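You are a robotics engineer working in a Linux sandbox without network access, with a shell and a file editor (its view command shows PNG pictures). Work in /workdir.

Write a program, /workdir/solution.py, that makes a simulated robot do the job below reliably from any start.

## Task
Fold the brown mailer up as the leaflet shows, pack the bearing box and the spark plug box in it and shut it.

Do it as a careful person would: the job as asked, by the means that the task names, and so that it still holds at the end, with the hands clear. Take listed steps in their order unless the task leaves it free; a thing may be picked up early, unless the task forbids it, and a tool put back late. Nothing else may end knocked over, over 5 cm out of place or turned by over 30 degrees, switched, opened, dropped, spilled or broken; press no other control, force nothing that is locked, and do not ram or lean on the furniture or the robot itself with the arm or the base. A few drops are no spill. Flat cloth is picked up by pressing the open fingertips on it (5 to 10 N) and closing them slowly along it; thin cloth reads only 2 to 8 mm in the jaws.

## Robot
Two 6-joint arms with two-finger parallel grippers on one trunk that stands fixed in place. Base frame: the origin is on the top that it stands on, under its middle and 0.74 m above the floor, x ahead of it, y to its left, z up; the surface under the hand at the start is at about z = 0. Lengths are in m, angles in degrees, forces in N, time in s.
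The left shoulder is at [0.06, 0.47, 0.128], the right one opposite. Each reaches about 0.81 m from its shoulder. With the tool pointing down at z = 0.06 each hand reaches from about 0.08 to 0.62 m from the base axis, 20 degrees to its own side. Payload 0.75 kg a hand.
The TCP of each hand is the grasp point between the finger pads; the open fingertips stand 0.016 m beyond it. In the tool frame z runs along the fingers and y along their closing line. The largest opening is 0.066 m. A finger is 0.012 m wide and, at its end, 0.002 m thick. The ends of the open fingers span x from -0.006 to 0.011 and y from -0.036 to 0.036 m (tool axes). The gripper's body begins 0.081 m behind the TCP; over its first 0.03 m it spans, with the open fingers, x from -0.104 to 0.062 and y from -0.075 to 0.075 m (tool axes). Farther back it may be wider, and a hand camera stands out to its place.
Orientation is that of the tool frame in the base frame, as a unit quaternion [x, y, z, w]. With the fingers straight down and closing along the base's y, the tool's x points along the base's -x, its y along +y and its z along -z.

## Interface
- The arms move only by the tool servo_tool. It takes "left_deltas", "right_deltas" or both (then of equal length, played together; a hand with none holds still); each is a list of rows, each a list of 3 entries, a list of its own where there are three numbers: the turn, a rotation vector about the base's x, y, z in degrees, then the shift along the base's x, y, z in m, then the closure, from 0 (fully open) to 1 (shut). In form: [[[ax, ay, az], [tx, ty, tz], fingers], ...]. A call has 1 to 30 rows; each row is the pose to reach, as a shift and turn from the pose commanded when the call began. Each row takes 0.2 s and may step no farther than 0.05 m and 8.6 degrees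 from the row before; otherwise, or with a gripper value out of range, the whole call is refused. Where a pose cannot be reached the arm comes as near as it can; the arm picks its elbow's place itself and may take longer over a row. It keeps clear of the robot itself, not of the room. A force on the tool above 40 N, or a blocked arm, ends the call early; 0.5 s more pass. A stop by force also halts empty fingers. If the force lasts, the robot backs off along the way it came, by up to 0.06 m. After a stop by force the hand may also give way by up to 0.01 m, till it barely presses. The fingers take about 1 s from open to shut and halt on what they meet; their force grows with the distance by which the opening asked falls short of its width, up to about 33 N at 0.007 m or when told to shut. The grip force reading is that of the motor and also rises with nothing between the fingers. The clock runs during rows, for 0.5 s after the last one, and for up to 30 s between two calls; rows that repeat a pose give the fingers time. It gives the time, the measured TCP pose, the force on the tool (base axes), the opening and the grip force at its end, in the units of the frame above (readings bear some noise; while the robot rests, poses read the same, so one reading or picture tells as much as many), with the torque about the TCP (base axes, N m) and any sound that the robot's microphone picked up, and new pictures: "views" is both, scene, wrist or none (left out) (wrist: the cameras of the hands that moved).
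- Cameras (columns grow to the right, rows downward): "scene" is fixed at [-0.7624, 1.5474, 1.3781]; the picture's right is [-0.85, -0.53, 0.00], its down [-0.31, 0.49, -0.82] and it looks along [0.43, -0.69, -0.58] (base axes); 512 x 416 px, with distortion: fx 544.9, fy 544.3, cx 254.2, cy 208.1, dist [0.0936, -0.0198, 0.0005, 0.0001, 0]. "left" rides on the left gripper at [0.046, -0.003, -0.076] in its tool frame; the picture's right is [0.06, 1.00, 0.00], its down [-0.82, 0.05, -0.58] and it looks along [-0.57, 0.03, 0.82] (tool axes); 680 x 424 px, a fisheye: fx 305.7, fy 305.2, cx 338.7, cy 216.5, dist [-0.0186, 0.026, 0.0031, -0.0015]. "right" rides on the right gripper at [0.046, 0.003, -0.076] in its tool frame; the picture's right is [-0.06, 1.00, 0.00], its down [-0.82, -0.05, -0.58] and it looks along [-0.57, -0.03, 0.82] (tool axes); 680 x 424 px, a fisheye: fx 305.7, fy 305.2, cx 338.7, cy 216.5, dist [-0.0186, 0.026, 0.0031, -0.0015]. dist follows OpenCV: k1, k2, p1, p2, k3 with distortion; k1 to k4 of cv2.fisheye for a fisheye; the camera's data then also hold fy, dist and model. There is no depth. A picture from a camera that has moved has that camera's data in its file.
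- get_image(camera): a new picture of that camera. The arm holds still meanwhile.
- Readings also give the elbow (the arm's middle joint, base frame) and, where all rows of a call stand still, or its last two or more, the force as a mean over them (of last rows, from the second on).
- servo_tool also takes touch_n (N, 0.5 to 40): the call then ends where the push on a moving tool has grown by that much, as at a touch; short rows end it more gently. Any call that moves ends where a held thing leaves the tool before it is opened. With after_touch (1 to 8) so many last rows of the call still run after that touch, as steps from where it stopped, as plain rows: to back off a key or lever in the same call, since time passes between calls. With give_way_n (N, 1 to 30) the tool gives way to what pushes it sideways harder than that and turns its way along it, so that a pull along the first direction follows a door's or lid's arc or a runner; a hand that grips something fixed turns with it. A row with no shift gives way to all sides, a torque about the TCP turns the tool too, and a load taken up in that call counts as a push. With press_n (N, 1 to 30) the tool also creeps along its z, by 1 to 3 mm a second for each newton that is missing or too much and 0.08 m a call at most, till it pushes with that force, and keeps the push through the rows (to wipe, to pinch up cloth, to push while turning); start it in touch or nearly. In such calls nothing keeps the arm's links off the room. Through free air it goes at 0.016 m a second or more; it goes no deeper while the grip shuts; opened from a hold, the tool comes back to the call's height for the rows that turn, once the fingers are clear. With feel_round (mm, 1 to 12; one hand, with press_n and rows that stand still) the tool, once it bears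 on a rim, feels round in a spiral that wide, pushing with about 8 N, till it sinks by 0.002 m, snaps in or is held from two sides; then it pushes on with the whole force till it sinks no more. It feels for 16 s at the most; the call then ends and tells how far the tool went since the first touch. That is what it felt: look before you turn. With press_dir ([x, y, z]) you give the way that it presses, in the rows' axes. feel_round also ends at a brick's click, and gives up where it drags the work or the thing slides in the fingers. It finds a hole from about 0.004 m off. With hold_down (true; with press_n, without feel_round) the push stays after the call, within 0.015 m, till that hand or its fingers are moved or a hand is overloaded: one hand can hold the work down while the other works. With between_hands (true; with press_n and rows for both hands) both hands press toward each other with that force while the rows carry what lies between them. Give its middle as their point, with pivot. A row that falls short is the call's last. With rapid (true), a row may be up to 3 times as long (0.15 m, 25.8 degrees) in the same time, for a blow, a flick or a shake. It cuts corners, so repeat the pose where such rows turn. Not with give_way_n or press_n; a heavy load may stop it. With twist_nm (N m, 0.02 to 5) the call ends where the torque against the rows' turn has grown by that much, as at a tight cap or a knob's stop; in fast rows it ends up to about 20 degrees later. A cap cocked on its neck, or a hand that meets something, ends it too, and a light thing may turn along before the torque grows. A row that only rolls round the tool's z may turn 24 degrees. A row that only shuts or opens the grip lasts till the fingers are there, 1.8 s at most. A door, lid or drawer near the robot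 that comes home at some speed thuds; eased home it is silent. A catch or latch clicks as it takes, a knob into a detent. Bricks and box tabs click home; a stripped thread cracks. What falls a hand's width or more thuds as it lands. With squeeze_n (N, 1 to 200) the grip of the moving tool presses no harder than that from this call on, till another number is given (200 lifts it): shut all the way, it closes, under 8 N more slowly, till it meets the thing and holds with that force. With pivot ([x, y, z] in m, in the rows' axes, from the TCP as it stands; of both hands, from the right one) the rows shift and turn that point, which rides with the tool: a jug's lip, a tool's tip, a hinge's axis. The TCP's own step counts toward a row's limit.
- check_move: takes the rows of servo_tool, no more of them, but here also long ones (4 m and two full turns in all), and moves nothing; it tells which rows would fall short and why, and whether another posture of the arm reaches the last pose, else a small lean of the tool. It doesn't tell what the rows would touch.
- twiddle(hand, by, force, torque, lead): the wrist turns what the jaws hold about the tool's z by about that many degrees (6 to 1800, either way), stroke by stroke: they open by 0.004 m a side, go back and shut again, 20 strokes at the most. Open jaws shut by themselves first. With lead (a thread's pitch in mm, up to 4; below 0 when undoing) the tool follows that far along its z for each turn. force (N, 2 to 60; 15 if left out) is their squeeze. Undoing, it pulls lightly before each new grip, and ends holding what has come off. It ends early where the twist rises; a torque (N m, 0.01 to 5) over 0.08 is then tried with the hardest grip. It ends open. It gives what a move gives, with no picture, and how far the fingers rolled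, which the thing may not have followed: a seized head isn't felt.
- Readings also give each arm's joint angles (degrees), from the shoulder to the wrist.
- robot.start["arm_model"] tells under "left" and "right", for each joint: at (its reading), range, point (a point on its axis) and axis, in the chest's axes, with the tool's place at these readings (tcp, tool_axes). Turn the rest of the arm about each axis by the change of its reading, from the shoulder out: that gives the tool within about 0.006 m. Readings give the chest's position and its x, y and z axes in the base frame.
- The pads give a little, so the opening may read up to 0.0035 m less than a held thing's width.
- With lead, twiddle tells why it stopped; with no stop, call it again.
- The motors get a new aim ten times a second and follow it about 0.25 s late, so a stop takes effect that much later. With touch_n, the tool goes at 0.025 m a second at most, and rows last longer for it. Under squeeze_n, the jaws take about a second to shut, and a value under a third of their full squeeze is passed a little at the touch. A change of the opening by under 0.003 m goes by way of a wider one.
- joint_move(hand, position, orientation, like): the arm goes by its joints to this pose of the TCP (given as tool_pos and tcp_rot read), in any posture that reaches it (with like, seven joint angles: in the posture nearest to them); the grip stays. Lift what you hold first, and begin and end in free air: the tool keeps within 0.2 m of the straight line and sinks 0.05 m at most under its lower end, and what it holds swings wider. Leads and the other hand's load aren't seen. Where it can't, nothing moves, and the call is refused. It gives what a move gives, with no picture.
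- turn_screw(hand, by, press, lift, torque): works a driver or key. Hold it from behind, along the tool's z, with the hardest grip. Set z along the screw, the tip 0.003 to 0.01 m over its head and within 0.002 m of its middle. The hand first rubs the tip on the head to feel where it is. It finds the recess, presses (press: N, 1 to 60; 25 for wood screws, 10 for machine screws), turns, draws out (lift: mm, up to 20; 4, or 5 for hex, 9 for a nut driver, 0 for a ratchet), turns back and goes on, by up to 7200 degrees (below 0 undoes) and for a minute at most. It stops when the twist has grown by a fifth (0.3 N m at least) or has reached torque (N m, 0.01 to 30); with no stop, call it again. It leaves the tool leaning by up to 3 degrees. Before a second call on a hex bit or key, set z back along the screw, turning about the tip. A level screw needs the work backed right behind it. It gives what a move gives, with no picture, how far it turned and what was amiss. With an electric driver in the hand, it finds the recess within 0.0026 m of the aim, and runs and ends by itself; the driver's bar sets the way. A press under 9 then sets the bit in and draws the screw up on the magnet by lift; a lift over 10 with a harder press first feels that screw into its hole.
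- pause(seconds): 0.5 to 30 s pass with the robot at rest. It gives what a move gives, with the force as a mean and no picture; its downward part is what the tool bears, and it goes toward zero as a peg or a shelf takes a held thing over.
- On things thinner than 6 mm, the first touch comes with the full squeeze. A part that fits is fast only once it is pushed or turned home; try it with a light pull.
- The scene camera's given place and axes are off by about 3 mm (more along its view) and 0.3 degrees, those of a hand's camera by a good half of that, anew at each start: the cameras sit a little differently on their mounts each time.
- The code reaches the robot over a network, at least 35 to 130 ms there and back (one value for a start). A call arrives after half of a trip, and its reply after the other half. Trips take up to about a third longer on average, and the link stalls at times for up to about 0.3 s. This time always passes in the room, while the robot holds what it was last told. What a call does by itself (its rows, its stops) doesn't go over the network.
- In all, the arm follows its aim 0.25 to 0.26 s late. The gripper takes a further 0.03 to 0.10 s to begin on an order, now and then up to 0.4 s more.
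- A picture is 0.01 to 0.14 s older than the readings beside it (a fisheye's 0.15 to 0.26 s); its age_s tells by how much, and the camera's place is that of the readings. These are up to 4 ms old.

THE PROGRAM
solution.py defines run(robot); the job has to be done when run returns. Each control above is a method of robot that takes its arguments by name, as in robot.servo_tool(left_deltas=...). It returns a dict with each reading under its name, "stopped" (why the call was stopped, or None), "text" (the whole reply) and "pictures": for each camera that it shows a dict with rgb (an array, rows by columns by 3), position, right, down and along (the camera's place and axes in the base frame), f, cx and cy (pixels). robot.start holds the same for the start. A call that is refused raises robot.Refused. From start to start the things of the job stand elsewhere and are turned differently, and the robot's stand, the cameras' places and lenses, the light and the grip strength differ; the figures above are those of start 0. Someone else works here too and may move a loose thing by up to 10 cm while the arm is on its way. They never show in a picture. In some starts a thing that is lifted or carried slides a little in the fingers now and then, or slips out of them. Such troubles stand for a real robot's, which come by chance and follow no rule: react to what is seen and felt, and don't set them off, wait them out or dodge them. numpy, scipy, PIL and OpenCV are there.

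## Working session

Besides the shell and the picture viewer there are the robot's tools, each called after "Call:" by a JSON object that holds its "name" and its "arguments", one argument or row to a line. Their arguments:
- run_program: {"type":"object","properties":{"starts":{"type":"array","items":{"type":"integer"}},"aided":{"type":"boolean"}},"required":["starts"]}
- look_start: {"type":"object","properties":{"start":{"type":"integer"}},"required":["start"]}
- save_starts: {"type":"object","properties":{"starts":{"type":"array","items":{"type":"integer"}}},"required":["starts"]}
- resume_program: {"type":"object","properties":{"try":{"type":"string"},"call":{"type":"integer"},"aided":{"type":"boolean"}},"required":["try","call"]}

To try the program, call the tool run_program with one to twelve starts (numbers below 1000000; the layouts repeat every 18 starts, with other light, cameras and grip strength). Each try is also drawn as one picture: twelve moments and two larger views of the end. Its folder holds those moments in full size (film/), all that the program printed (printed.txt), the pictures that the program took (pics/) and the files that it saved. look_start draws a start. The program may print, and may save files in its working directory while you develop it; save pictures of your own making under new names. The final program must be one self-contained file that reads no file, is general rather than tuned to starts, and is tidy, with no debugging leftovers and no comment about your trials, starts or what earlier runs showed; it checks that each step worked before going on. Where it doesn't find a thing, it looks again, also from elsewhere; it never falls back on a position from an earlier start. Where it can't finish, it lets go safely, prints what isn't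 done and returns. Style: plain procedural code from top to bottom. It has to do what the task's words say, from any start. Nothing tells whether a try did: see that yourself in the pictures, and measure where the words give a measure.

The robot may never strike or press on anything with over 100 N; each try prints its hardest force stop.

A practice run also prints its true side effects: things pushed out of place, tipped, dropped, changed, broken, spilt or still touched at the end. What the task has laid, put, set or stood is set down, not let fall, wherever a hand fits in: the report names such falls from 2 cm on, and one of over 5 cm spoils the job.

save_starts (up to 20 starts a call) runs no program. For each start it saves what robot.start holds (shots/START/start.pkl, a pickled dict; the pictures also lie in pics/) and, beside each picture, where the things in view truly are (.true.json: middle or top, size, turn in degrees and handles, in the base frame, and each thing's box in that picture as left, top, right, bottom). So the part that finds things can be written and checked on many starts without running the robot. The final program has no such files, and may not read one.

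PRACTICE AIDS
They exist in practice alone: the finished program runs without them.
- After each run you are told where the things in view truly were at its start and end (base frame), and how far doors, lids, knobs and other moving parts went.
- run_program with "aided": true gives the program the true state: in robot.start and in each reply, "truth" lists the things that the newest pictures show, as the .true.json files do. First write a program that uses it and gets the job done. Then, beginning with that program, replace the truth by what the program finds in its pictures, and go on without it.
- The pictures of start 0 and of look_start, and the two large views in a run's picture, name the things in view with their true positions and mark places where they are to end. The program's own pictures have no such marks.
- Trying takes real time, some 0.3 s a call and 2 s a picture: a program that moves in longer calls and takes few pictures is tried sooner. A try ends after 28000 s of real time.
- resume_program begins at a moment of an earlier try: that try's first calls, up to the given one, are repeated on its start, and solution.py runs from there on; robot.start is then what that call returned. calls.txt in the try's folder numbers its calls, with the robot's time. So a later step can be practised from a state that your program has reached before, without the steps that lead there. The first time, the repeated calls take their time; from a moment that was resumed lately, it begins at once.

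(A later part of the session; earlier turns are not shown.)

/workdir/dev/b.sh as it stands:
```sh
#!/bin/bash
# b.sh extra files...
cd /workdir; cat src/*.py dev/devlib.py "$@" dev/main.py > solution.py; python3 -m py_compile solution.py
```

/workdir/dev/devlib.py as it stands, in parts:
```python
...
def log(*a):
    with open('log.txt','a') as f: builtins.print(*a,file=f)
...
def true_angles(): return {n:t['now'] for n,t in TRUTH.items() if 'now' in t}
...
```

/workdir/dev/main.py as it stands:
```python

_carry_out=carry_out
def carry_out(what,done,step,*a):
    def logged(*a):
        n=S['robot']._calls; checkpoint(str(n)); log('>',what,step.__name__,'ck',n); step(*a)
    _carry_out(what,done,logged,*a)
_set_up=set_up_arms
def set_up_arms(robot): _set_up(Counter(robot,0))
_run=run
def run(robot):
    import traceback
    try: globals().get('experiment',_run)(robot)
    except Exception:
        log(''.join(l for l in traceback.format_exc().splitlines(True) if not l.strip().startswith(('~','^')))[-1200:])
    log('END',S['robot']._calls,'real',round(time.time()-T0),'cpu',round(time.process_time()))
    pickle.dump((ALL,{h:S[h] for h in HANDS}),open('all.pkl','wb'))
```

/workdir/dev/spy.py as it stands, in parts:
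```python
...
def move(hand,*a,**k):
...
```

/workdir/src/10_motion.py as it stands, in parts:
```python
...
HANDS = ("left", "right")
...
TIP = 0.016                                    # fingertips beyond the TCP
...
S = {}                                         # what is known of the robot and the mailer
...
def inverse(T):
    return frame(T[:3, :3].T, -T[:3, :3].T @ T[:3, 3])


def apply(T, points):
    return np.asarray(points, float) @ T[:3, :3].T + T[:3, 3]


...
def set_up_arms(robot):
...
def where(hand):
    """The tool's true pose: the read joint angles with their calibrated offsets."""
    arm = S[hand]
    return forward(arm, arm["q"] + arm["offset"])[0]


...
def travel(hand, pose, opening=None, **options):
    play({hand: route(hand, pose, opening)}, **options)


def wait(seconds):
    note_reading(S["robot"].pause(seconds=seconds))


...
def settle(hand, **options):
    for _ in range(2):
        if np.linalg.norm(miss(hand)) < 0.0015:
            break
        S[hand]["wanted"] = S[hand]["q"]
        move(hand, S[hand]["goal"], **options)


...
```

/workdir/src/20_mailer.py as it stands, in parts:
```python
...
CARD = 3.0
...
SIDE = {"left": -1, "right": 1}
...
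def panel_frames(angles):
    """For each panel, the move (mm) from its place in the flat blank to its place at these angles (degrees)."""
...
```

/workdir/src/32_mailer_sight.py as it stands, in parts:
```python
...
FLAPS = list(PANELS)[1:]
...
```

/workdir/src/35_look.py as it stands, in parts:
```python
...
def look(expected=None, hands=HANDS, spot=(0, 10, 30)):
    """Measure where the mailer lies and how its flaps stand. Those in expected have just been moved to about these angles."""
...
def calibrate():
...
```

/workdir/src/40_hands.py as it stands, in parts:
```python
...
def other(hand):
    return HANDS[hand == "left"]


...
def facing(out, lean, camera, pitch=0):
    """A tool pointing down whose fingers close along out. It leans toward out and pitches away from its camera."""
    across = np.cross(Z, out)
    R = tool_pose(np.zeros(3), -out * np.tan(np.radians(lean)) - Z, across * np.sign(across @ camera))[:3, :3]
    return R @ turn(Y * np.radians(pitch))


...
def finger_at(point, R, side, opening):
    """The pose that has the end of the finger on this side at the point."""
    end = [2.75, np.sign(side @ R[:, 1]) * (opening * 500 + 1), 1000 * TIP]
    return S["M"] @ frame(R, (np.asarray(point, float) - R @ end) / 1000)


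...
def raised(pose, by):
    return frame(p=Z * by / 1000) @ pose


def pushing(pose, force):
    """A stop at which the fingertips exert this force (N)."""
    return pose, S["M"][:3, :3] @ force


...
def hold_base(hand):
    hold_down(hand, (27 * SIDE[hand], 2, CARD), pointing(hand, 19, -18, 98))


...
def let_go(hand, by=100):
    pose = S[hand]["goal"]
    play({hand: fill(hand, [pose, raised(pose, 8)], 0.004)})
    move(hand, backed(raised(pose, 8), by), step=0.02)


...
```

```bash
cd /workdir/dev; cat > prise_exp.py <<'E'
def experiment(robot):
    set_up_arms(robot); S.update(angles=dict.fromkeys(FLAPS, 0.0), locked=dict.fromkeys(HANDS, False), prised={})
    calibrate(); rng=np.random.default_rng(int(abs(S['M'][0,3])*1e6))
    for hand in HANDS:
        s=SIDE[hand]; flap=hand+' inner wall'; edge=(224.5*s,0); out=s*X
        look(); hold_base(other(hand)); first=True
        def spy():
            S['robot'].get_image(camera=hand); A=true_angles(); z=apply(panel_frames(A)[flap],[*edge,1.5])[2]-1.5; r=S['reply']
            t=min([1000*apply(inverse(S['M'])@where(hand),[0.00275,k*(r[hand+'_opening']/2+0.001),TIP]) for k in(-1,1)],key=lambda t:-t[0]*s); F=S['M'][:3,:3].T@r[hand+'_contact_force']
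            return f"[e{z:.1f}{'?'*(S['robot']._calls>TRUTH[flap]['call'])} t{abs(t[0]):.0f},{t[2]:.1f} F{F[0]*s:.0f},{F[2]:.0f}]"
        for k in range(11):
            lean=[4,15,28,40][(k+int(rng.integers(4))*0+(hand=='left')*2)%4]; push=rng.choice([9,16]); mode=rng.choice(['slow','fast','steps']); pitch=rng.choice([0,7]); down=rng.choice([1,3])
            at=partial(edge_stop,flap,edge,out,facing(out,lean,-Y,pitch),0); beside=at(0,4.5,-Z*down); o=[]
            try:
                if first: travel(hand,raised(beside[0],50),0.03); first=False
                move(hand,raised(beside[0],7),step=0.012); settle(hand)
                move(hand,beside,at(0,0,-Z*down-out*2),at(0,0,-Z*down-out*push),step=0.002); o.append(spy())
                if mode=='steps':
                    for a in(2,4,7,11): move(hand,at(a,0,Z*2*min(1,a/4)-out*push),step=0.002); o.append(spy())
                else:
                    move(hand,at(11,0,Z*2-out*push),step=0.002 if mode=='slow' else 0.012); o.append(spy()); wait(2); o.append(spy())
                move(hand,at(11,0,np.zeros(3)),at(11,12,np.zeros(3)),raised(at(11,12,np.zeros(3))[0],14),step=0.012)
                top=finger_at((205*s,0,CARD),facing(out,15,-Y),out,0.03)
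                move(hand,raised(top,25),raised(top,6),step=0.02); move(hand,pushing(top,-Z*5),step=0.004); move(hand,raised(top,12),step=0.01)
            except Failed as e:
                o.append('FAILED '+str(e)[:30]); move(hand,raised(S[hand]['goal'],25),step=0.005)
            log(hand[0],'lean',lean,'pitch',pitch,'push',push,'down',down,mode,*o)
        move(hand,raised(S[hand]['goal'],70)); let_go(other(hand))
E
cd ..; dev/b.sh dev/aided.py dev/prise_exp.py
```

```text
(no output)
```

Call:
{"name": "run_program", "arguments": {
  "starts": [0,3,12,17],
  "aided": true
}}

```text
start 0: the program ran to its end; ended at 38 s after 20 calls; force stops 0; side effects: mailer is still touched; picture: runs/069_start0/film.png
truly, at the start (base frame, m): brown mailer middle [0.187, 0.042, 0.002], turned -97.0 degrees; bearing box middle [0.244, -0.221, 0.009], turned 7.0 degrees; brown mailer inside top [0.191, 0.041, 0.003], turned -97.0 degrees; spark plug box middle [0.025, 0.25, 0.011], turned 33.0 degrees; brown mailer left back ear middle [0.287, 0.145, 0.002], turned to 0.0 degrees (shut 90.0, open 0.0); brown mailer left lid wing middle [0.374, 0.125, 0.002], turned to 0.0 degrees (shut 90.0, open 0.0); brown mailer right back ear middle [0.259, -0.083, 0.002], turned to 0.0 degrees (shut 90.0, open 0.0); brown mailer left wall top middle [0.207, 0.2, 0.002], turned to 0.0 degrees (shut 90.0, open 0.0); brown mailer left outer wall middle [0.202, 0.166, 0.002], turned to -0.0 degrees (shut 90.0, open 0.0); brown mailer left inner wall middle [0.211, 0.234, 0.002], turned to 0.0 degrees (shut 90.0, open 0.0); brown mailer right lid wing middle [0.348, -0.084, 0.002], turned to 0.0 degrees (shut 90.0, open 0.0); brown mailer right outer wall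 middle [0.172, -0.082, 0.002], turned to -0.0 degrees (shut 90.0, open 0.0); brown mailer right wall top middle [0.168, -0.117, 0.002], turned to 0.0 degrees (shut 90.0, open 0.0); brown mailer back wall middle [0.275, 0.031, 0.002], turned to -0.0 degrees (shut 90.0, open 0.0); brown mailer right inner wall middle [0.164, -0.151, 0.002], turned to 0.0 degrees (shut 90.0, open 0.0); brown mailer lid middle [0.361, 0.021, 0.002], turned to -0.0 degrees (shut 90.0, open 0.0)
truly, at the end (base frame, m): brown mailer middle [0.187, 0.041, 0.002], turned -97.0 degrees; bearing box middle [0.244, -0.221, 0.009], turned 7.0 degrees; brown mailer inside top [0.191, 0.041, 0.003], turned -97.0 degrees; spark plug box middle [0.025, 0.25, 0.011], turned 33.0 degrees; brown mailer front wall middle [0.1, 0.052, 0.002], turned to 0.0 degrees (shut 90.0, open 0.0); brown mailer right outer wall middle [0.172, -0.083, 0.002], turned to 0.0 degrees (shut 90.0, open 0.0); brown mailer back wall middle [0.275, 0.031, 0.002], turned to 0.0 degrees (shut 90.0, open 0.0); brown mailer right front ear middle [0.087, -0.062, 0.002], turned to 0.0 degrees (shut 90.0, open 0.0); brown mailer right back ear middle [0.259, -0.083, 0.002], turned to 0.0 degrees (shut 90.0, open 0.0); brown mailer right wall top middle [0.168, -0.117, 0.002], turned to -0.0 degrees (shut 90.0, open 0.0); brown mailer left outer wall middle [0.202, 0.166, 0.002], turned to 0.0 degrees (shut 90.0, open 0.0); brown mailer right inner wall middle [0.164, -0.151, 0.002], turned to -0.0 degrees (shut 90.0, open 0.0); brown mailer left front ear middle [0.115, 0.166, 0.002], turned to 0.0 degrees (shut 90.0, open 0.0); brown mailer left back ear middle [0.287, 0.145, 0.002], turned to 0.0 degrees (shut 90.0, open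 0.0); brown mailer lid middle [0.361, 0.02, 0.002], turned to 0.0 degrees (shut 90.0, open 0.0); brown mailer left wall top middle [0.207, 0.2, 0.002], turned to -0.0 degrees (shut 90.0, open 0.0)
truly, parts that move: brown mailer left back ear turns from 90 (shut) to 0 (open) degrees: 0 at the start, 0 to 0 on the way, 0 at the end; brown mailer left lid wing turns from 90 (shut) to 0 (open) degrees: 0 at the start, 0 to 0 on the way, 0 at the end; brown mailer right back ear turns from 90 (shut) to 0 (open) degrees: 0 at the start, 0 to 0 on the way, 0 at the end; brown mailer left wall top turns from 90 (shut) to 0 (open) degrees: 0 at the start, 0 to 0 on the way, -0 at the end; brown mailer left outer wall turns from 90 (shut) to 0 (open) degrees: -0 at the start, -0 to -0 on the way, 0 at the end; brown mailer left inner wall turns from 90 (shut) to 0 (open) degrees: 0 at the start, 0 to 0 on the way, 0 at the end; brown mailer right lid wing turns from 90 (shut) to 0 (open) degrees: 0 at the start, 0 to 0 on the way, 0 at the end; brown mailer right outer wall turns from 90 (shut) to 0 (open) degrees: -0 at the start, -0 to -0 on the way, 0 at the end

start 3: the program ran to its end; ended at 33 s after 17 calls; force stops 0; side effects: none; picture: runs/069_start3/film.png
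truly, at the start (base frame, m): brown mailer middle [0.171, 0.003, 0.002], turned -102.0 degrees; bearing box middle [0.237, -0.275, 0.009], turned -1.0 degrees; brown mailer inside top [0.175, 0.003, 0.003], turned -102.0 degrees; spark plug box middle [0.206, 0.303, 0.011], turned 139.0 degrees; brown mailer right lid wing middle [0.32, -0.136, 0.002], turned to 0.0 degrees (shut 90.0, open 0.0); brown mailer lid middle [0.342, -0.033, 0.002], turned to -0.0 degrees (shut 90.0, open 0.0); brown mailer right back ear middle [0.232, -0.127, 0.002], turned to 0.0 degrees (shut 90.0, open 0.0); brown mailer left lid wing middle [0.364, 0.069, 0.002], turned to 0.0 degrees (shut 90.0, open 0.0); brown mailer left back ear middle [0.28, 0.098, 0.002], turned to 0.0 degrees (shut 90.0, open 0.0); brown mailer tuck flap middle [0.423, -0.051, 0.002], turned to -0.0 degrees (shut 90.0, open 0.0); brown mailer back wall middle [0.257, -0.015, 0.002], turned to -0.0 degrees (shut 90.0, open 0.0); mailer leaflet middle [0.55, -0.058, 0.133], turned -97.0 degrees; brown mailer left inner wall middle [0.212, 0.193, 0.002], turned to 0.0 degrees (shut 90.0, open 0.0); brown mailer left wall top middle [0.205, 0.16, 0.002], turned to 0.0 degrees (shut 90.0, open 0.0); brown mailer right outer wall middle [0.145, -0.119, 0.002], turned to -0.0 degrees (shut 90.0, open 0.0); brown mailer left outer wall middle [0.197, 0.126, 0.002], turned to -0.0 degrees (shut 90.0, open 0.0)
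truly, at the end (base frame, m): brown mailer middle [0.171, 0.003, 0.002], turned -102.0 degrees; bearing box middle [0.237, -0.275, 0.009], turned -1.0 degrees; brown mailer inside top [0.175, 0.003, 0.003], turned -102.0 degrees; spark plug box middle [0.206, 0.303, 0.011], turned 139.0 degrees; brown mailer front wall middle [0.085, 0.022, 0.002], turned to 0.0 degrees (shut 90.0, open 0.0); brown mailer right outer wall middle [0.145, -0.119, 0.002], turned to -0.0 degrees (shut 90.0, open 0.0); brown mailer back wall middle [0.257, -0.015, 0.002], turned to -0.0 degrees (shut 90.0, open 0.0); brown mailer right front ear middle [0.062, -0.091, 0.002], turned to -0.0 degrees (shut 90.0, open 0.0); brown mailer right wall top middle [0.138, -0.153, 0.002], turned to 0.0 degrees (shut 90.0, open 0.0); brown mailer right back ear middle [0.232, -0.127, 0.002], turned to 0.0 degrees (shut 90.0, open 0.0); brown mailer right inner wall middle [0.13, -0.186, 0.002], turned to 0.0 degrees (shut 90.0, open 0.0); brown mailer left outer wall middle [0.197, 0.126, 0.002], turned to -0.0 degrees (shut 90.0, open 0.0); brown mailer left front ear middle [0.111, 0.134, 0.002], turned to -0.0 degrees (shut 90.0, open 0.0); brown mailer left back ear middle [0.28, 0.098, 0.002], turned to 0.0 degrees (shut 90.0, open 0.0); brown mailer lid middle [0.342, -0.033, 0.002], turned to -0.0 degrees (shut 90.0, open 0.0); brown mailer left wall top middle [0.205, 0.16, 0.002], turned to 0.0 degrees (shut 90.0, open 0.0)
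truly, parts that move: brown mailer right lid wing turns from 90 (shut) to 0 (open) degrees: 0 at the start, 0 to 0 on the way, 0 at the end; brown mailer lid turns from 90 (shut) to 0 (open) degrees: -0 at the start, -0 to -0 on the way, -0 at the end; brown mailer right back ear turns from 90 (shut) to 0 (open) degrees: 0 at the start, 0 to 0 on the way, 0 at the end; brown mailer left lid wing turns from 90 (shut) to 0 (open) degrees: 0 at the start, 0 to 0 on the way, 0 at the end; brown mailer left back ear turns from 90 (shut) to 0 (open) degrees: 0 at the start, 0 to 0 on the way, 0 at the end; brown mailer tuck flap turns from 90 (shut) to 0 (open) degrees: -0 at the start, -0 to -0 on the way, -0 at the end; brown mailer back wall turns from 90 (shut) to 0 (open) degrees: -0 at the start, -0 to -0 on the way, -0 at the end; brown mailer left inner wall turns from 90 (shut) to 0 (open) degrees: 0 at the start, 0 to 0 on the way, 0 at the end

start 12: the program ran to its end; ended at 43 s after 22 calls; force stops 0; side effects: mailer is still touched; picture: runs/069_start12/film.png
truly, at the start (base frame, m): brown mailer middle [0.183, 0.089, 0.002], turned -106.0 degrees; bearing box middle [0.219, -0.258, 0.009], turned 106.0 degrees; brown mailer inside top [0.187, 0.088, 0.003], turned -106.0 degrees; spark plug box middle [0.281, 0.385, 0.011], turned -164.0 degrees; brown mailer right lid wing middle [0.322, -0.061, 0.002], turned to 0.0 degrees (shut 90.0, open 0.0); brown mailer lid middle [0.351, 0.04, 0.002], turned to -0.0 degrees (shut 90.0, open 0.0); brown mailer tuck flap middle [0.43, 0.017, 0.002], turned to -0.0 degrees (shut 90.0, open 0.0); brown mailer back wall middle [0.268, 0.065, 0.002], turned to -0.0 degrees (shut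 90.0, open 0.0); brown mailer right back ear middle [0.234, -0.045, 0.002], turned to 0.0 degrees (shut 90.0, open 0.0); mailer leaflet middle [0.564, -0.034, 0.133], turned -97.0 degrees; brown mailer left lid wing middle [0.38, 0.141, 0.002], turned to 0.0 degrees (shut 90.0, open 0.0); brown mailer left back ear middle [0.298, 0.175, 0.002], turned to 0.0 degrees (shut 90.0, open 0.0); brown mailer right outer wall middle [0.148, -0.031, 0.002], turned to -0.0 degrees (shut 90.0, open 0.0); brown mailer right wall top middle [0.139, -0.064, 0.002], turned to 0.0 degrees (shut 90.0, open 0.0); brown mailer left inner wall middle [0.237, 0.276, 0.002], turned to 0.0 degrees (shut 90.0, open 0.0); brown mailer right inner wall middle [0.129, -0.097, 0.002], turned to 0.0 degrees (shut 90.0, open 0.0)
truly, at the end (base frame, m): brown mailer middle [0.183, 0.089, 0.002], turned -106.0 degrees; bearing box middle [0.219, -0.258, 0.009], turned 106.0 degrees; brown mailer inside top [0.187, 0.088, 0.003], turned -106.0 degrees; spark plug box middle [0.281, 0.385, 0.011], turned -164.0 degrees; brown mailer front wall middle [0.099, 0.114, 0.002], turned to 0.0 degrees (shut 90.0, open 0.0); brown mailer right outer wall middle [0.148, -0.031, 0.002], turned to 0.0 degrees (shut 90.0, open 0.0); brown mailer back wall middle [0.268, 0.064, 0.002], turned to 0.0 degrees (shut 90.0, open 0.0); brown mailer right front ear middle [0.068, 0.003, 0.002], turned to 0.0 degrees (shut 90.0, open 0.0); brown mailer right back ear middle [0.234, -0.046, 0.002], turned to 0.0 degrees (shut 90.0, open 0.0); brown mailer right wall top middle [0.139, -0.064, 0.002], turned to -0.0 degrees (shut 90.0, open 0.0); brown mailer left outer wall middle [0.218, 0.209, 0.002], turned to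 0.0 degrees (shut 90.0, open 0.0); brown mailer right inner wall middle [0.129, -0.097, 0.002], turned to -0.0 degrees (shut 90.0, open 0.0); brown mailer left front ear middle [0.132, 0.224, 0.002], turned to 0.0 degrees (shut 90.0, open 0.0); brown mailer left back ear middle [0.298, 0.175, 0.002], turned to 0.0 degrees (shut 90.0, open 0.0); brown mailer lid middle [0.351, 0.04, 0.002], turned to 0.0 degrees (shut 90.0, open 0.0); brown mailer left wall top middle [0.228, 0.243, 0.002], turned to -0.0 degrees (shut 90.0, open 0.0)
truly, parts that move: brown mailer right lid wing turns from 90 (shut) to 0 (open) degrees: 0 at the start, 0 to 0 on the way, 0 at the end; brown mailer lid turns from 90 (shut) to 0 (open) degrees: -0 at the start, -0 to -0 on the way, 0 at the end; brown mailer tuck flap turns from 90 (shut) to 0 (open) degrees: -0 at the start, -0 to -0 on the way, -0 at the end; brown mailer back wall turns from 90 (shut) to 0 (open) degrees: -0 at the start, -0 to -0 on the way, 0 at the end; brown mailer right back ear turns from 90 (shut) to 0 (open) degrees: 0 at the start, 0 to 0 on the way, 0 at the end; brown mailer left lid wing turns from 90 (shut) to 0 (open) degrees: 0 at the start, 0 to 0 on the way, 0 at the end; brown mailer left back ear turns from 90 (shut) to 0 (open) degrees: 0 at the start, 0 to 0 on the way, 0 at the end; brown mailer right outer wall turns from 90 (shut) to 0 (open) degrees: -0 at the start, -0 to -0 on the way, 0 at the end

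start 17: the program ran to its end; ended at 33 s after 17 calls; force stops 0; side effects: none; picture: runs/069_start17/film.png
truly, at the start (base frame, m): brown mailer middle [0.15, -0.007, 0.002], turned -106.0 degrees; bearing box middle [0.041, -0.313, 0.009], turned -63.0 degrees; brown mailer inside top [0.154, -0.008, 0.003], turned -106.0 degrees; spark plug box middle [0.116, 0.295, 0.011], turned 37.0 degrees; brown mailer left lid wing middle [0.346, 0.048, 0.002], turned to 0.0 degrees (shut 90.0, open 0.0); brown mailer right lid wing middle [0.29, -0.155, 0.002], turned to 0.0 degrees (shut 90.0, open 0.0); brown mailer left back ear middle [0.264, 0.081, 0.002], turned to 0.0 degrees (shut 90.0, open 0.0); brown mailer right back ear middle [0.203, -0.141, 0.002], turned to 0.0 degrees (shut 90.0, open 0.0); brown mailer lid middle [0.318, -0.054, 0.002], turned to -0.0 degrees (shut 90.0, open 0.0); brown mailer tuck flap middle [0.398, -0.076, 0.002], turned to -0.0 degrees (shut 90.0, open 0.0); mailer leaflet middle [0.555, 0.0, 0.133], turned -84.0 degrees; brown mailer back wall middle [0.235, -0.031, 0.002], turned to -0.0 degrees (shut 90.0, open 0.0); brown mailer left outer wall middle [0.183, 0.113, 0.002], turned to -0.0 degrees (shut 90.0, open 0.0); brown mailer left wall top middle [0.193, 0.147, 0.002], turned to 0.0 degrees (shut 90.0, open 0.0); brown mailer left inner wall middle [0.202, 0.18, 0.002], turned to 0.0 degrees (shut 90.0, open 0.0); brown mailer right outer wall middle [0.116, -0.128, 0.002], turned to -0.0 degrees (shut 90.0, open 0.0)
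truly, at the end (base frame, m): brown mailer middle [0.15, -0.007, 0.002], turned -106.0 degrees; bearing box middle [0.041, -0.313, 0.009], turned -63.0 degrees; brown mailer inside top [0.154, -0.008, 0.003], turned -106.0 degrees; spark plug box middle [0.116, 0.295, 0.011], turned 37.0 degrees; brown mailer front wall middle [0.065, 0.016, 0.002], turned to 0.0 degrees (shut 90.0, open 0.0); brown mailer right outer wall middle [0.116, -0.128, 0.002], turned to -0.0 degrees (shut 90.0, open 0.0); brown mailer right front ear middle [0.036, -0.095, 0.002], turned to -0.0 degrees (shut 90.0, open 0.0); brown mailer back wall middle [0.235, -0.031, 0.002], turned to -0.0 degrees (shut 90.0, open 0.0); brown mailer right wall top middle [0.107, -0.161, 0.002], turned to 0.0 degrees (shut 90.0, open 0.0); brown mailer right back ear middle [0.203, -0.141, 0.002], turned to 0.0 degrees (shut 90.0, open 0.0); brown mailer right inner wall middle [0.098, -0.194, 0.002], turned to 0.0 degrees (shut 90.0, open 0.0); brown mailer left outer wall middle [0.183, 0.113, 0.002], turned to -0.0 degrees (shut 90.0, open 0.0); brown mailer left front ear middle [0.097, 0.127, 0.002], turned to -0.0 degrees (shut 90.0, open 0.0); brown mailer left back ear middle [0.264, 0.081, 0.002], turned to 0.0 degrees (shut 90.0, open 0.0); brown mailer lid middle [0.318, -0.054, 0.002], turned to -0.0 degrees (shut 90.0, open 0.0); brown mailer right lid wing middle [0.29, -0.155, 0.002], turned to 0.0 degrees (shut 90.0, open 0.0)
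truly, parts that move: brown mailer left lid wing turns from 90 (shut) to 0 (open) degrees: 0 at the start, 0 to 0 on the way, 0 at the end; brown mailer right lid wing turns from 90 (shut) to 0 (open) degrees: 0 at the start, 0 to 0 on the way, 0 at the end; brown mailer left back ear turns from 90 (shut) to 0 (open) degrees: 0 at the start, 0 to 0 on the way, 0 at the end; brown mailer right back ear turns from 90 (shut) to 0 (open) degrees: 0 at the start, 0 to 0 on the way, 0 at the end; brown mailer lid turns from 90 (shut) to 0 (open) degrees: -0 at the start, -0 to -0 on the way, -0 at the end; brown mailer tuck flap turns from 90 (shut) to 0 (open) degrees: -0 at the start, -0 to -0 on the way, -0 at the end; brown mailer back wall turns from 90 (shut) to 0 (open) degrees: -0 at the start, -0 to -0 on the way, -0 at the end; brown mailer left outer wall turns from 90 (shut) to 0 (open) degrees: -0 at the start, -0 to -0 on the way, -0 at the end
```

```bash
cd /workdir; cat runs/069*/log.txt | grep -e lean | sort -k3,3n -k10,10 -k7,7n | cut -c1-190; grep -h -v lean runs/069*/log.txt | cut -c1-150 | grep -v experiment
```

```text
Traceback (most recent call last):
  File "solution.py", line 1696, in run
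    look(); hold_base(other(hand)); first=True
  File "solution.py", line 966, in hold_base
    hold_down(hand, (27 * SIDE[hand], 2, CARD), pointing(hand, 19, -18, 98))
  File "solution.py", line 962, in hold_down
    move(hand, pose, pushing(pose, -Z * force), step=0.003)
  File "solution.py", line 254, in move
    play({hand: fill(hand, stops, step, opening)}, **options)
  File "solution.py", line 229, in play
    raise Failed(trouble)
<run_path>.Failed: right hand out of reach, approached as far as the arm can: row 10 (row 10: the arm would meet the robot's body; short by 0.005 m an

END 20 real 52 cpu 3
Traceback (most recent call last):
  File "solution.py", line 1696, in run
    look(); hold_base(other(hand)); first=True
  File "solution.py", line 966, in hold_base
    hold_down(hand, (27 * SIDE[hand], 2, CARD), pointing(hand, 19, -18, 98))
  File "solution.py", line 962, in hold_down
    move(hand, pose, pushing(pose, -Z * force), step=0.003)
  File "solution.py", line 254, in move
    play({hand: fill(hand, stops, step, opening)}, **options)
  File "solution.py", line 229, in play
    raise Failed(trouble)
<run_path>.Failed: right hand out of reach, approached as far as the arm can: row 10 (row 10: the arm would meet the robot's body; short by 0.008 m an

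END 22 real 55 cpu 3
Traceback (most recent call last):
  File "solution.py", line 1696, in run
    look(); hold_base(other(hand)); first=True
  File "solution.py", line 966, in hold_base
    hold_down(hand, (27 * SIDE[hand], 2, CARD), pointing(hand, 19, -18, 98))
  File "solution.py", line 960, in hold_down
    move(hand, backed(pose, 10), step=0.015)
  File "solution.py", line 254, in move
    play({hand: fill(hand, stops, step, opening)}, **options)
  File "solution.py", line 229, in play
    raise Failed(trouble)
<run_path>.Failed: right hand out of reach, approached as far as the arm can: row 6 (row 6: the arm would meet the robot's body; short by 0.015 m and 

END 17 real 46 cpu 3
Traceback (most recent call last):
  File "solution.py", line 1696, in run
    look(); hold_base(other(hand)); first=True
  File "solution.py", line 966, in hold_base
    hold_down(hand, (27 * SIDE[hand], 2, CARD), pointing(hand, 19, -18, 98))
  File "solution.py", line 960, in hold_down
    move(hand, backed(pose, 10), step=0.015)
  File "solution.py", line 254, in move
    play({hand: fill(hand, stops, step, opening)}, **options)
  File "solution.py", line 229, in play
    raise Failed(trouble)
<run_path>.Failed: right hand out of reach, approached as far as the arm can: row 6 (row 6: the arm would meet the robot's body; short by 0.01 m and 0

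END 17 real 44 cpu 3
```

```bash
cd /workdir; sed -i 's/look(); hold_base(other(hand)); first=True/look(); hold_down(other(hand),(-27*s,20,CARD),pointing(other(hand),20,18,96)); first=True/' dev/prise_exp.py; dev/b.sh dev/aided.py dev/prise_exp.py
```

```text
(no output)
```

Call:
{"name": "run_program", "arguments": {
  "starts": [0,3,17],
  "aided": true
}}

```text
start 0: the program ran to its end; ended at 426 s after 271 calls; force stops 5, the hardest at 45 N; side effects: none; picture: runs/070_start0/film.png
truly, at the start (base frame, m): brown mailer middle [0.187, 0.042, 0.002], turned -97.0 degrees; bearing box middle [0.244, -0.221, 0.009], turned 7.0 degrees; brown mailer inside top [0.191, 0.041, 0.003], turned -97.0 degrees; spark plug box middle [0.025, 0.25, 0.011], turned 33.0 degrees; brown mailer left back ear middle [0.287, 0.145, 0.002], turned to 0.0 degrees (shut 90.0, open 0.0); brown mailer left lid wing middle [0.374, 0.125, 0.002], turned to 0.0 degrees (shut 90.0, open 0.0); brown mailer right back ear middle [0.259, -0.083, 0.002], turned to 0.0 degrees (shut 90.0, open 0.0); brown mailer left wall top middle [0.207, 0.2, 0.002], turned to 0.0 degrees (shut 90.0, open 0.0); brown mailer left outer wall middle [0.202, 0.166, 0.002], turned to -0.0 degrees (shut 90.0, open 0.0); brown mailer left inner wall middle [0.211, 0.234, 0.002], turned to 0.0 degrees (shut 90.0, open 0.0); brown mailer right lid wing middle [0.348, -0.084, 0.002], turned to 0.0 degrees (shut 90.0, open 0.0); brown mailer right outer wall middle [0.172, -0.082, 0.002], turned to -0.0 degrees (shut 90.0, open 0.0); brown mailer right wall top middle [0.168, -0.117, 0.002], turned to 0.0 degrees (shut 90.0, open 0.0); brown mailer back wall middle [0.275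, 0.031, 0.002], turned to -0.0 degrees (shut 90.0, open 0.0); brown mailer right inner wall middle [0.164, -0.151, 0.002], turned to 0.0 degrees (shut 90.0, open 0.0); brown mailer lid middle [0.361, 0.021, 0.002], turned to -0.0 degrees (shut 90.0, open 0.0)
truly, at the end (base frame, m): brown mailer middle [0.187, 0.041, 0.002], turned -98.0 degrees; bearing box middle [0.244, -0.221, 0.009], turned 7.0 degrees; brown mailer inside top [0.191, 0.04, 0.003], turned -98.0 degrees; spark plug box middle [0.025, 0.25, 0.011], turned 33.0 degrees; brown mailer right inner wall middle [0.162, -0.151, 0.002], turned to 0.1 degrees (shut 90.0, open 0.0); brown mailer right wall top middle [0.166, -0.118, 0.002], turned to -0.1 degrees (shut 90.0, open 0.0); brown mailer right outer wall middle [0.171, -0.083, 0.002], turned to 0.0 degrees (shut 90.0, open 0.0); brown mailer left back ear middle [0.288, 0.144, 0.002], turned to 0.2 degrees (shut 90.0, open 0.0); brown mailer back wall middle [0.275, 0.029, 0.002], turned to 0.0 degrees (shut 90.0, open 0.0); brown mailer left outer wall middle [0.204, 0.165, 0.002], turned to 0.3 degrees (shut 90.0, open 0.0); brown mailer right back ear middle [0.258, -0.084, 0.002], turned to 0.0 degrees (shut 90.0, open 0.0); brown mailer left wall top middle [0.208, 0.199, 0.002], turned to -0.1 degrees (shut 90.0, open 0.0); brown mailer right front ear middle [0.086, -0.062, 0.002], turned to 0.7 degrees (shut 90.0, open 0.0); brown mailer left lid wing middle [0.374, 0.122, 0.002], turned to 0.0 degrees (shut 90.0, open 0.0); brown mailer lid middle [0.36, 0.018, 0.002], turned to -0.0 degrees (shut 90.0, open 0.0); brown mailer left inner wall middle [0.213, 0.233, 0.002], turned to 0.0 degrees (shut 90.0, open 0.0)
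truly, parts that move: brown mailer left back ear turns from 90 (shut) to 0 (open) degrees: 0 at the start, 0 to 0.3 on the way, 0.2 at the end; brown mailer left lid wing turns from 90 (shut) to 0 (open) degrees: 0 at the start, 0 to 0 on the way, 0 at the end; brown mailer right back ear turns from 90 (shut) to 0 (open) degrees: 0 at the start, 0 to 0 on the way, 0 at the end; brown mailer left wall top turns from 90 (shut) to 0 (open) degrees: 0 at the start, -0.1 to 4.8 on the way, -0.1 at the end; brown mailer left outer wall turns from 90 (shut) to 0 (open) degrees: -0 at the start, -0 to 2.1 on the way, 0.3 at the end; brown mailer left inner wall turns from 90 (shut) to 0 (open) degrees: 0 at the start, 0 to 4.9 on the way, 0 at the end; brown mailer right lid wing turns from 90 (shut) to 0 (open) degrees: 0 at the start, 0 to 0 on the way, 0 at the end; brown mailer right outer wall turns from 90 (shut) to 0 (open) degrees: -0 at the start, -0 to 0.6 on the way, 0 at the end

start 3: the program ran to its end; ended at 465 s after 312 calls; force stops 0; side effects: none; picture: runs/070_start3/film.png
truly, at the start (base frame, m): brown mailer middle [0.171, 0.003, 0.002], turned -102.0 degrees; bearing box middle [0.237, -0.275, 0.009], turned -1.0 degrees; brown mailer inside top [0.175, 0.003, 0.003], turned -102.0 degrees; spark plug box middle [0.206, 0.303, 0.011], turned 139.0 degrees; brown mailer right lid wing middle [0.32, -0.136, 0.002], turned to 0.0 degrees (shut 90.0, open 0.0); brown mailer lid middle [0.342, -0.033, 0.002], turned to -0.0 degrees (shut 90.0, open 0.0); brown mailer right back ear middle [0.232, -0.127, 0.002], turned to 0.0 degrees (shut 90.0, open 0.0); brown mailer left lid wing middle [0.364, 0.069, 0.002],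 turned to 0.0 degrees (shut 90.0, open 0.0); brown mailer left back ear middle [0.28, 0.098, 0.002], turned to 0.0 degrees (shut 90.0, open 0.0); brown mailer tuck flap middle [0.423, -0.051, 0.002], turned to -0.0 degrees (shut 90.0, open 0.0); brown mailer back wall middle [0.257, -0.015, 0.002], turned to -0.0 degrees (shut 90.0, open 0.0); mailer leaflet middle [0.55, -0.058, 0.133], turned -97.0 degrees; brown mailer left inner wall middle [0.212, 0.193, 0.002], turned to 0.0 degrees (shut 90.0, open 0.0); brown mailer left wall top middle [0.205, 0.16, 0.002], turned to 0.0 degrees (shut 90.0, open 0.0); brown mailer right outer wall middle [0.145, -0.119, 0.002], turned to -0.0 degrees (shut 90.0, open 0.0); brown mailer left outer wall middle [0.197, 0.126, 0.002], turned to -0.0 degrees (shut 90.0, open 0.0)
truly, at the end (base frame, m): brown mailer middle [0.171, 0.005, 0.002], turned -103.0 degrees; bearing box middle [0.237, -0.275, 0.009], turned -1.0 degrees; brown mailer inside top [0.175, 0.004, 0.003], turned -103.0 degrees; spark plug box middle [0.206, 0.303, 0.011], turned 139.0 degrees; brown mailer right inner wall middle [0.128, -0.185, 0.002], turned to 0.1 degrees (shut 90.0, open 0.0); brown mailer right wall top middle [0.136, -0.151, 0.002], turned to -0.1 degrees (shut 90.0, open 0.0); brown mailer right outer wall middle [0.143, -0.117, 0.002], turned to 0.0 degrees (shut 90.0, open 0.0); brown mailer left back ear middle [0.281, 0.098, 0.002], turned to 0.1 degrees (shut 90.0, open 0.0); brown mailer back wall middle [0.257, -0.014, 0.002], turned to 0.0 degrees (shut 90.0, open 0.0); brown mailer left outer wall middle [0.198, 0.127, 0.002], turned to 0.0 degrees (shut 90.0, open 0.0); brown mailer right back ear middle [0.23, -0.126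, 0.002], turned to 0.0 degrees (shut 90.0, open 0.0); brown mailer left wall top middle [0.206, 0.161, 0.002], turned to -0.1 degrees (shut 90.0, open 0.0); brown mailer right front ear middle [0.061, -0.088, 0.002], turned to 0.0 degrees (shut 90.0, open 0.0); brown mailer left lid wing middle [0.364, 0.069, 0.002], turned to 0.0 degrees (shut 90.0, open 0.0); brown mailer left inner wall middle [0.213, 0.194, 0.002], turned to 0.0 degrees (shut 90.0, open 0.0); brown mailer lid middle [0.341, -0.033, 0.002], turned to -0.0 degrees (shut 90.0, open 0.0)
truly, parts that move: brown mailer right lid wing turns from 90 (shut) to 0 (open) degrees: 0 at the start, 0 to 0 on the way, 0 at the end; brown mailer lid turns from 90 (shut) to 0 (open) degrees: -0 at the start, -0 to -0 on the way, -0 at the end; brown mailer right back ear turns from 90 (shut) to 0 (open) degrees: 0 at the start, 0 to 0 on the way, 0 at the end; brown mailer left lid wing turns from 90 (shut) to 0 (open) degrees: 0 at the start, 0 to 0 on the way, 0 at the end; brown mailer left back ear turns from 90 (shut) to 0 (open) degrees: 0 at the start, 0 to 0.1 on the way, 0.1 at the end; brown mailer tuck flap turns from 90 (shut) to 0 (open) degrees: -0 at the start, -0 to -0 on the way, -0 at the end; brown mailer back wall turns from 90 (shut) to 0 (open) degrees: -0 at the start, -0 to -0 on the way, 0 at the end; brown mailer left inner wall turns from 90 (shut) to 0 (open) degrees: 0 at the start, 0 to 5.2 on the way, 0 at the end

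start 17: the program ran to its end; ended at 461 s after 308 calls; force stops 2, the hardest at 40 N; side effects: none; picture: runs/070_start17/film.png
truly, at the start (base frame, m): brown mailer middle [0.15, -0.007, 0.002], turned -106.0 degrees; bearing box middle [0.041, -0.313, 0.009], turned -63.0 degrees; brown mailer inside top [0.154, -0.008, 0.003], turned -106.0 degrees; spark plug box middle [0.116, 0.295, 0.011], turned 37.0 degrees; brown mailer left lid wing middle [0.346, 0.048, 0.002], turned to 0.0 degrees (shut 90.0, open 0.0); brown mailer right lid wing middle [0.29, -0.155, 0.002], turned to 0.0 degrees (shut 90.0, open 0.0); brown mailer left back ear middle [0.264, 0.081, 0.002], turned to 0.0 degrees (shut 90.0, open 0.0); brown mailer right back ear middle [0.203, -0.141, 0.002], turned to 0.0 degrees (shut 90.0, open 0.0); brown mailer lid middle [0.318, -0.054, 0.002], turned to -0.0 degrees (shut 90.0, open 0.0); brown mailer tuck flap middle [0.398, -0.076, 0.002], turned to -0.0 degrees (shut 90.0, open 0.0); mailer leaflet middle [0.555, 0.0, 0.133], turned -84.0 degrees; brown mailer back wall middle [0.235, -0.031, 0.002], turned to -0.0 degrees (shut 90.0, open 0.0); brown mailer left outer wall middle [0.183, 0.113, 0.002], turned to -0.0 degrees (shut 90.0, open 0.0); brown mailer left wall top middle [0.193, 0.147, 0.002], turned to 0.0 degrees (shut 90.0, open 0.0); brown mailer left inner wall middle [0.202, 0.18, 0.002], turned to 0.0 degrees (shut 90.0, open 0.0); brown mailer right outer wall middle [0.116, -0.128, 0.002], turned to -0.0 degrees (shut 90.0, open 0.0)
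truly, at the end (base frame, m): brown mailer middle [0.152, -0.002, 0.002], turned -106.0 degrees; bearing box middle [0.041, -0.313, 0.009], turned -63.0 degrees; brown mailer inside top [0.156, -0.003, 0.003], turned -106.0 degrees; spark plug box middle [0.116, 0.295, 0.011], turned 37.0 degrees; brown mailer right inner wall middle [0.097, -0.188, 0.002], turned to 0.1 degrees (shut 90.0, open 0.0); brown mailer right wall top middle [0.107, -0.156, 0.002], turned to -0.1 degrees (shut 90.0, open 0.0); brown mailer right outer wall middle [0.117, -0.122, 0.002], turned to 0.0 degrees (shut 90.0, open 0.0); brown mailer left back ear middle [0.268, 0.083, 0.002], turned to 0.3 degrees (shut 90.0, open 0.0); brown mailer back wall middle [0.237, -0.027, 0.002], turned to 0.0 degrees (shut 90.0, open 0.0); brown mailer left outer wall middle [0.188, 0.118, 0.002], turned to 0.4 degrees (shut 90.0, open 0.0); brown mailer right back ear middle [0.203, -0.137, 0.002], turned to 0.1 degrees (shut 90.0, open 0.0); brown mailer left wall top middle [0.197, 0.151, 0.002], turned to -0.1 degrees (shut 90.0, open 0.0); brown mailer right front ear middle [0.037, -0.088, 0.002], turned to 0.1 degrees (shut 90.0, open 0.0); brown mailer left lid wing middle [0.35, 0.049, 0.002], turned to 0.1 degrees (shut 90.0, open 0.0); brown mailer lid middle [0.32, -0.052, 0.002], turned to -0.0 degrees (shut 90.0, open 0.0); brown mailer left inner wall middle [0.207, 0.184, 0.002], turned to 0.0 degrees (shut 90.0, open 0.0)
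truly, parts that move: brown mailer left lid wing turns from 90 (shut) to 0 (open) degrees: 0 at the start, 0 to 0.1 on the way, 0.1 at the end; brown mailer right lid wing turns from 90 (shut) to 0 (open) degrees: 0 at the start, 0 to 0 on the way, 0 at the end; brown mailer left back ear turns from 90 (shut) to 0 (open) degrees: 0 at the start, 0 to 0.3 on the way, 0.3 at the end; brown mailer right back ear turns from 90 (shut) to 0 (open) degrees: 0 at the start, 0 to 0.1 on the way, 0.1 at the end; brown mailer lid turns from 90 (shut) to 0 (open) degrees: -0 at the start, -0 to -0 on the way, -0 at the end; brown mailer tuck flap turns from 90 (shut) to 0 (open) degrees: -0 at the start, -0 to -0 on the way, -0 at the end; brown mailer back wall turns from 90 (shut) to 0 (open) degrees: -0 at the start, -0 to -0 on the way, 0 at the end; brown mailer left outer wall turns from 90 (shut) to 0 (open) degrees: -0 at the start, -0 to 2.1 on the way, 0.4 at the end
```

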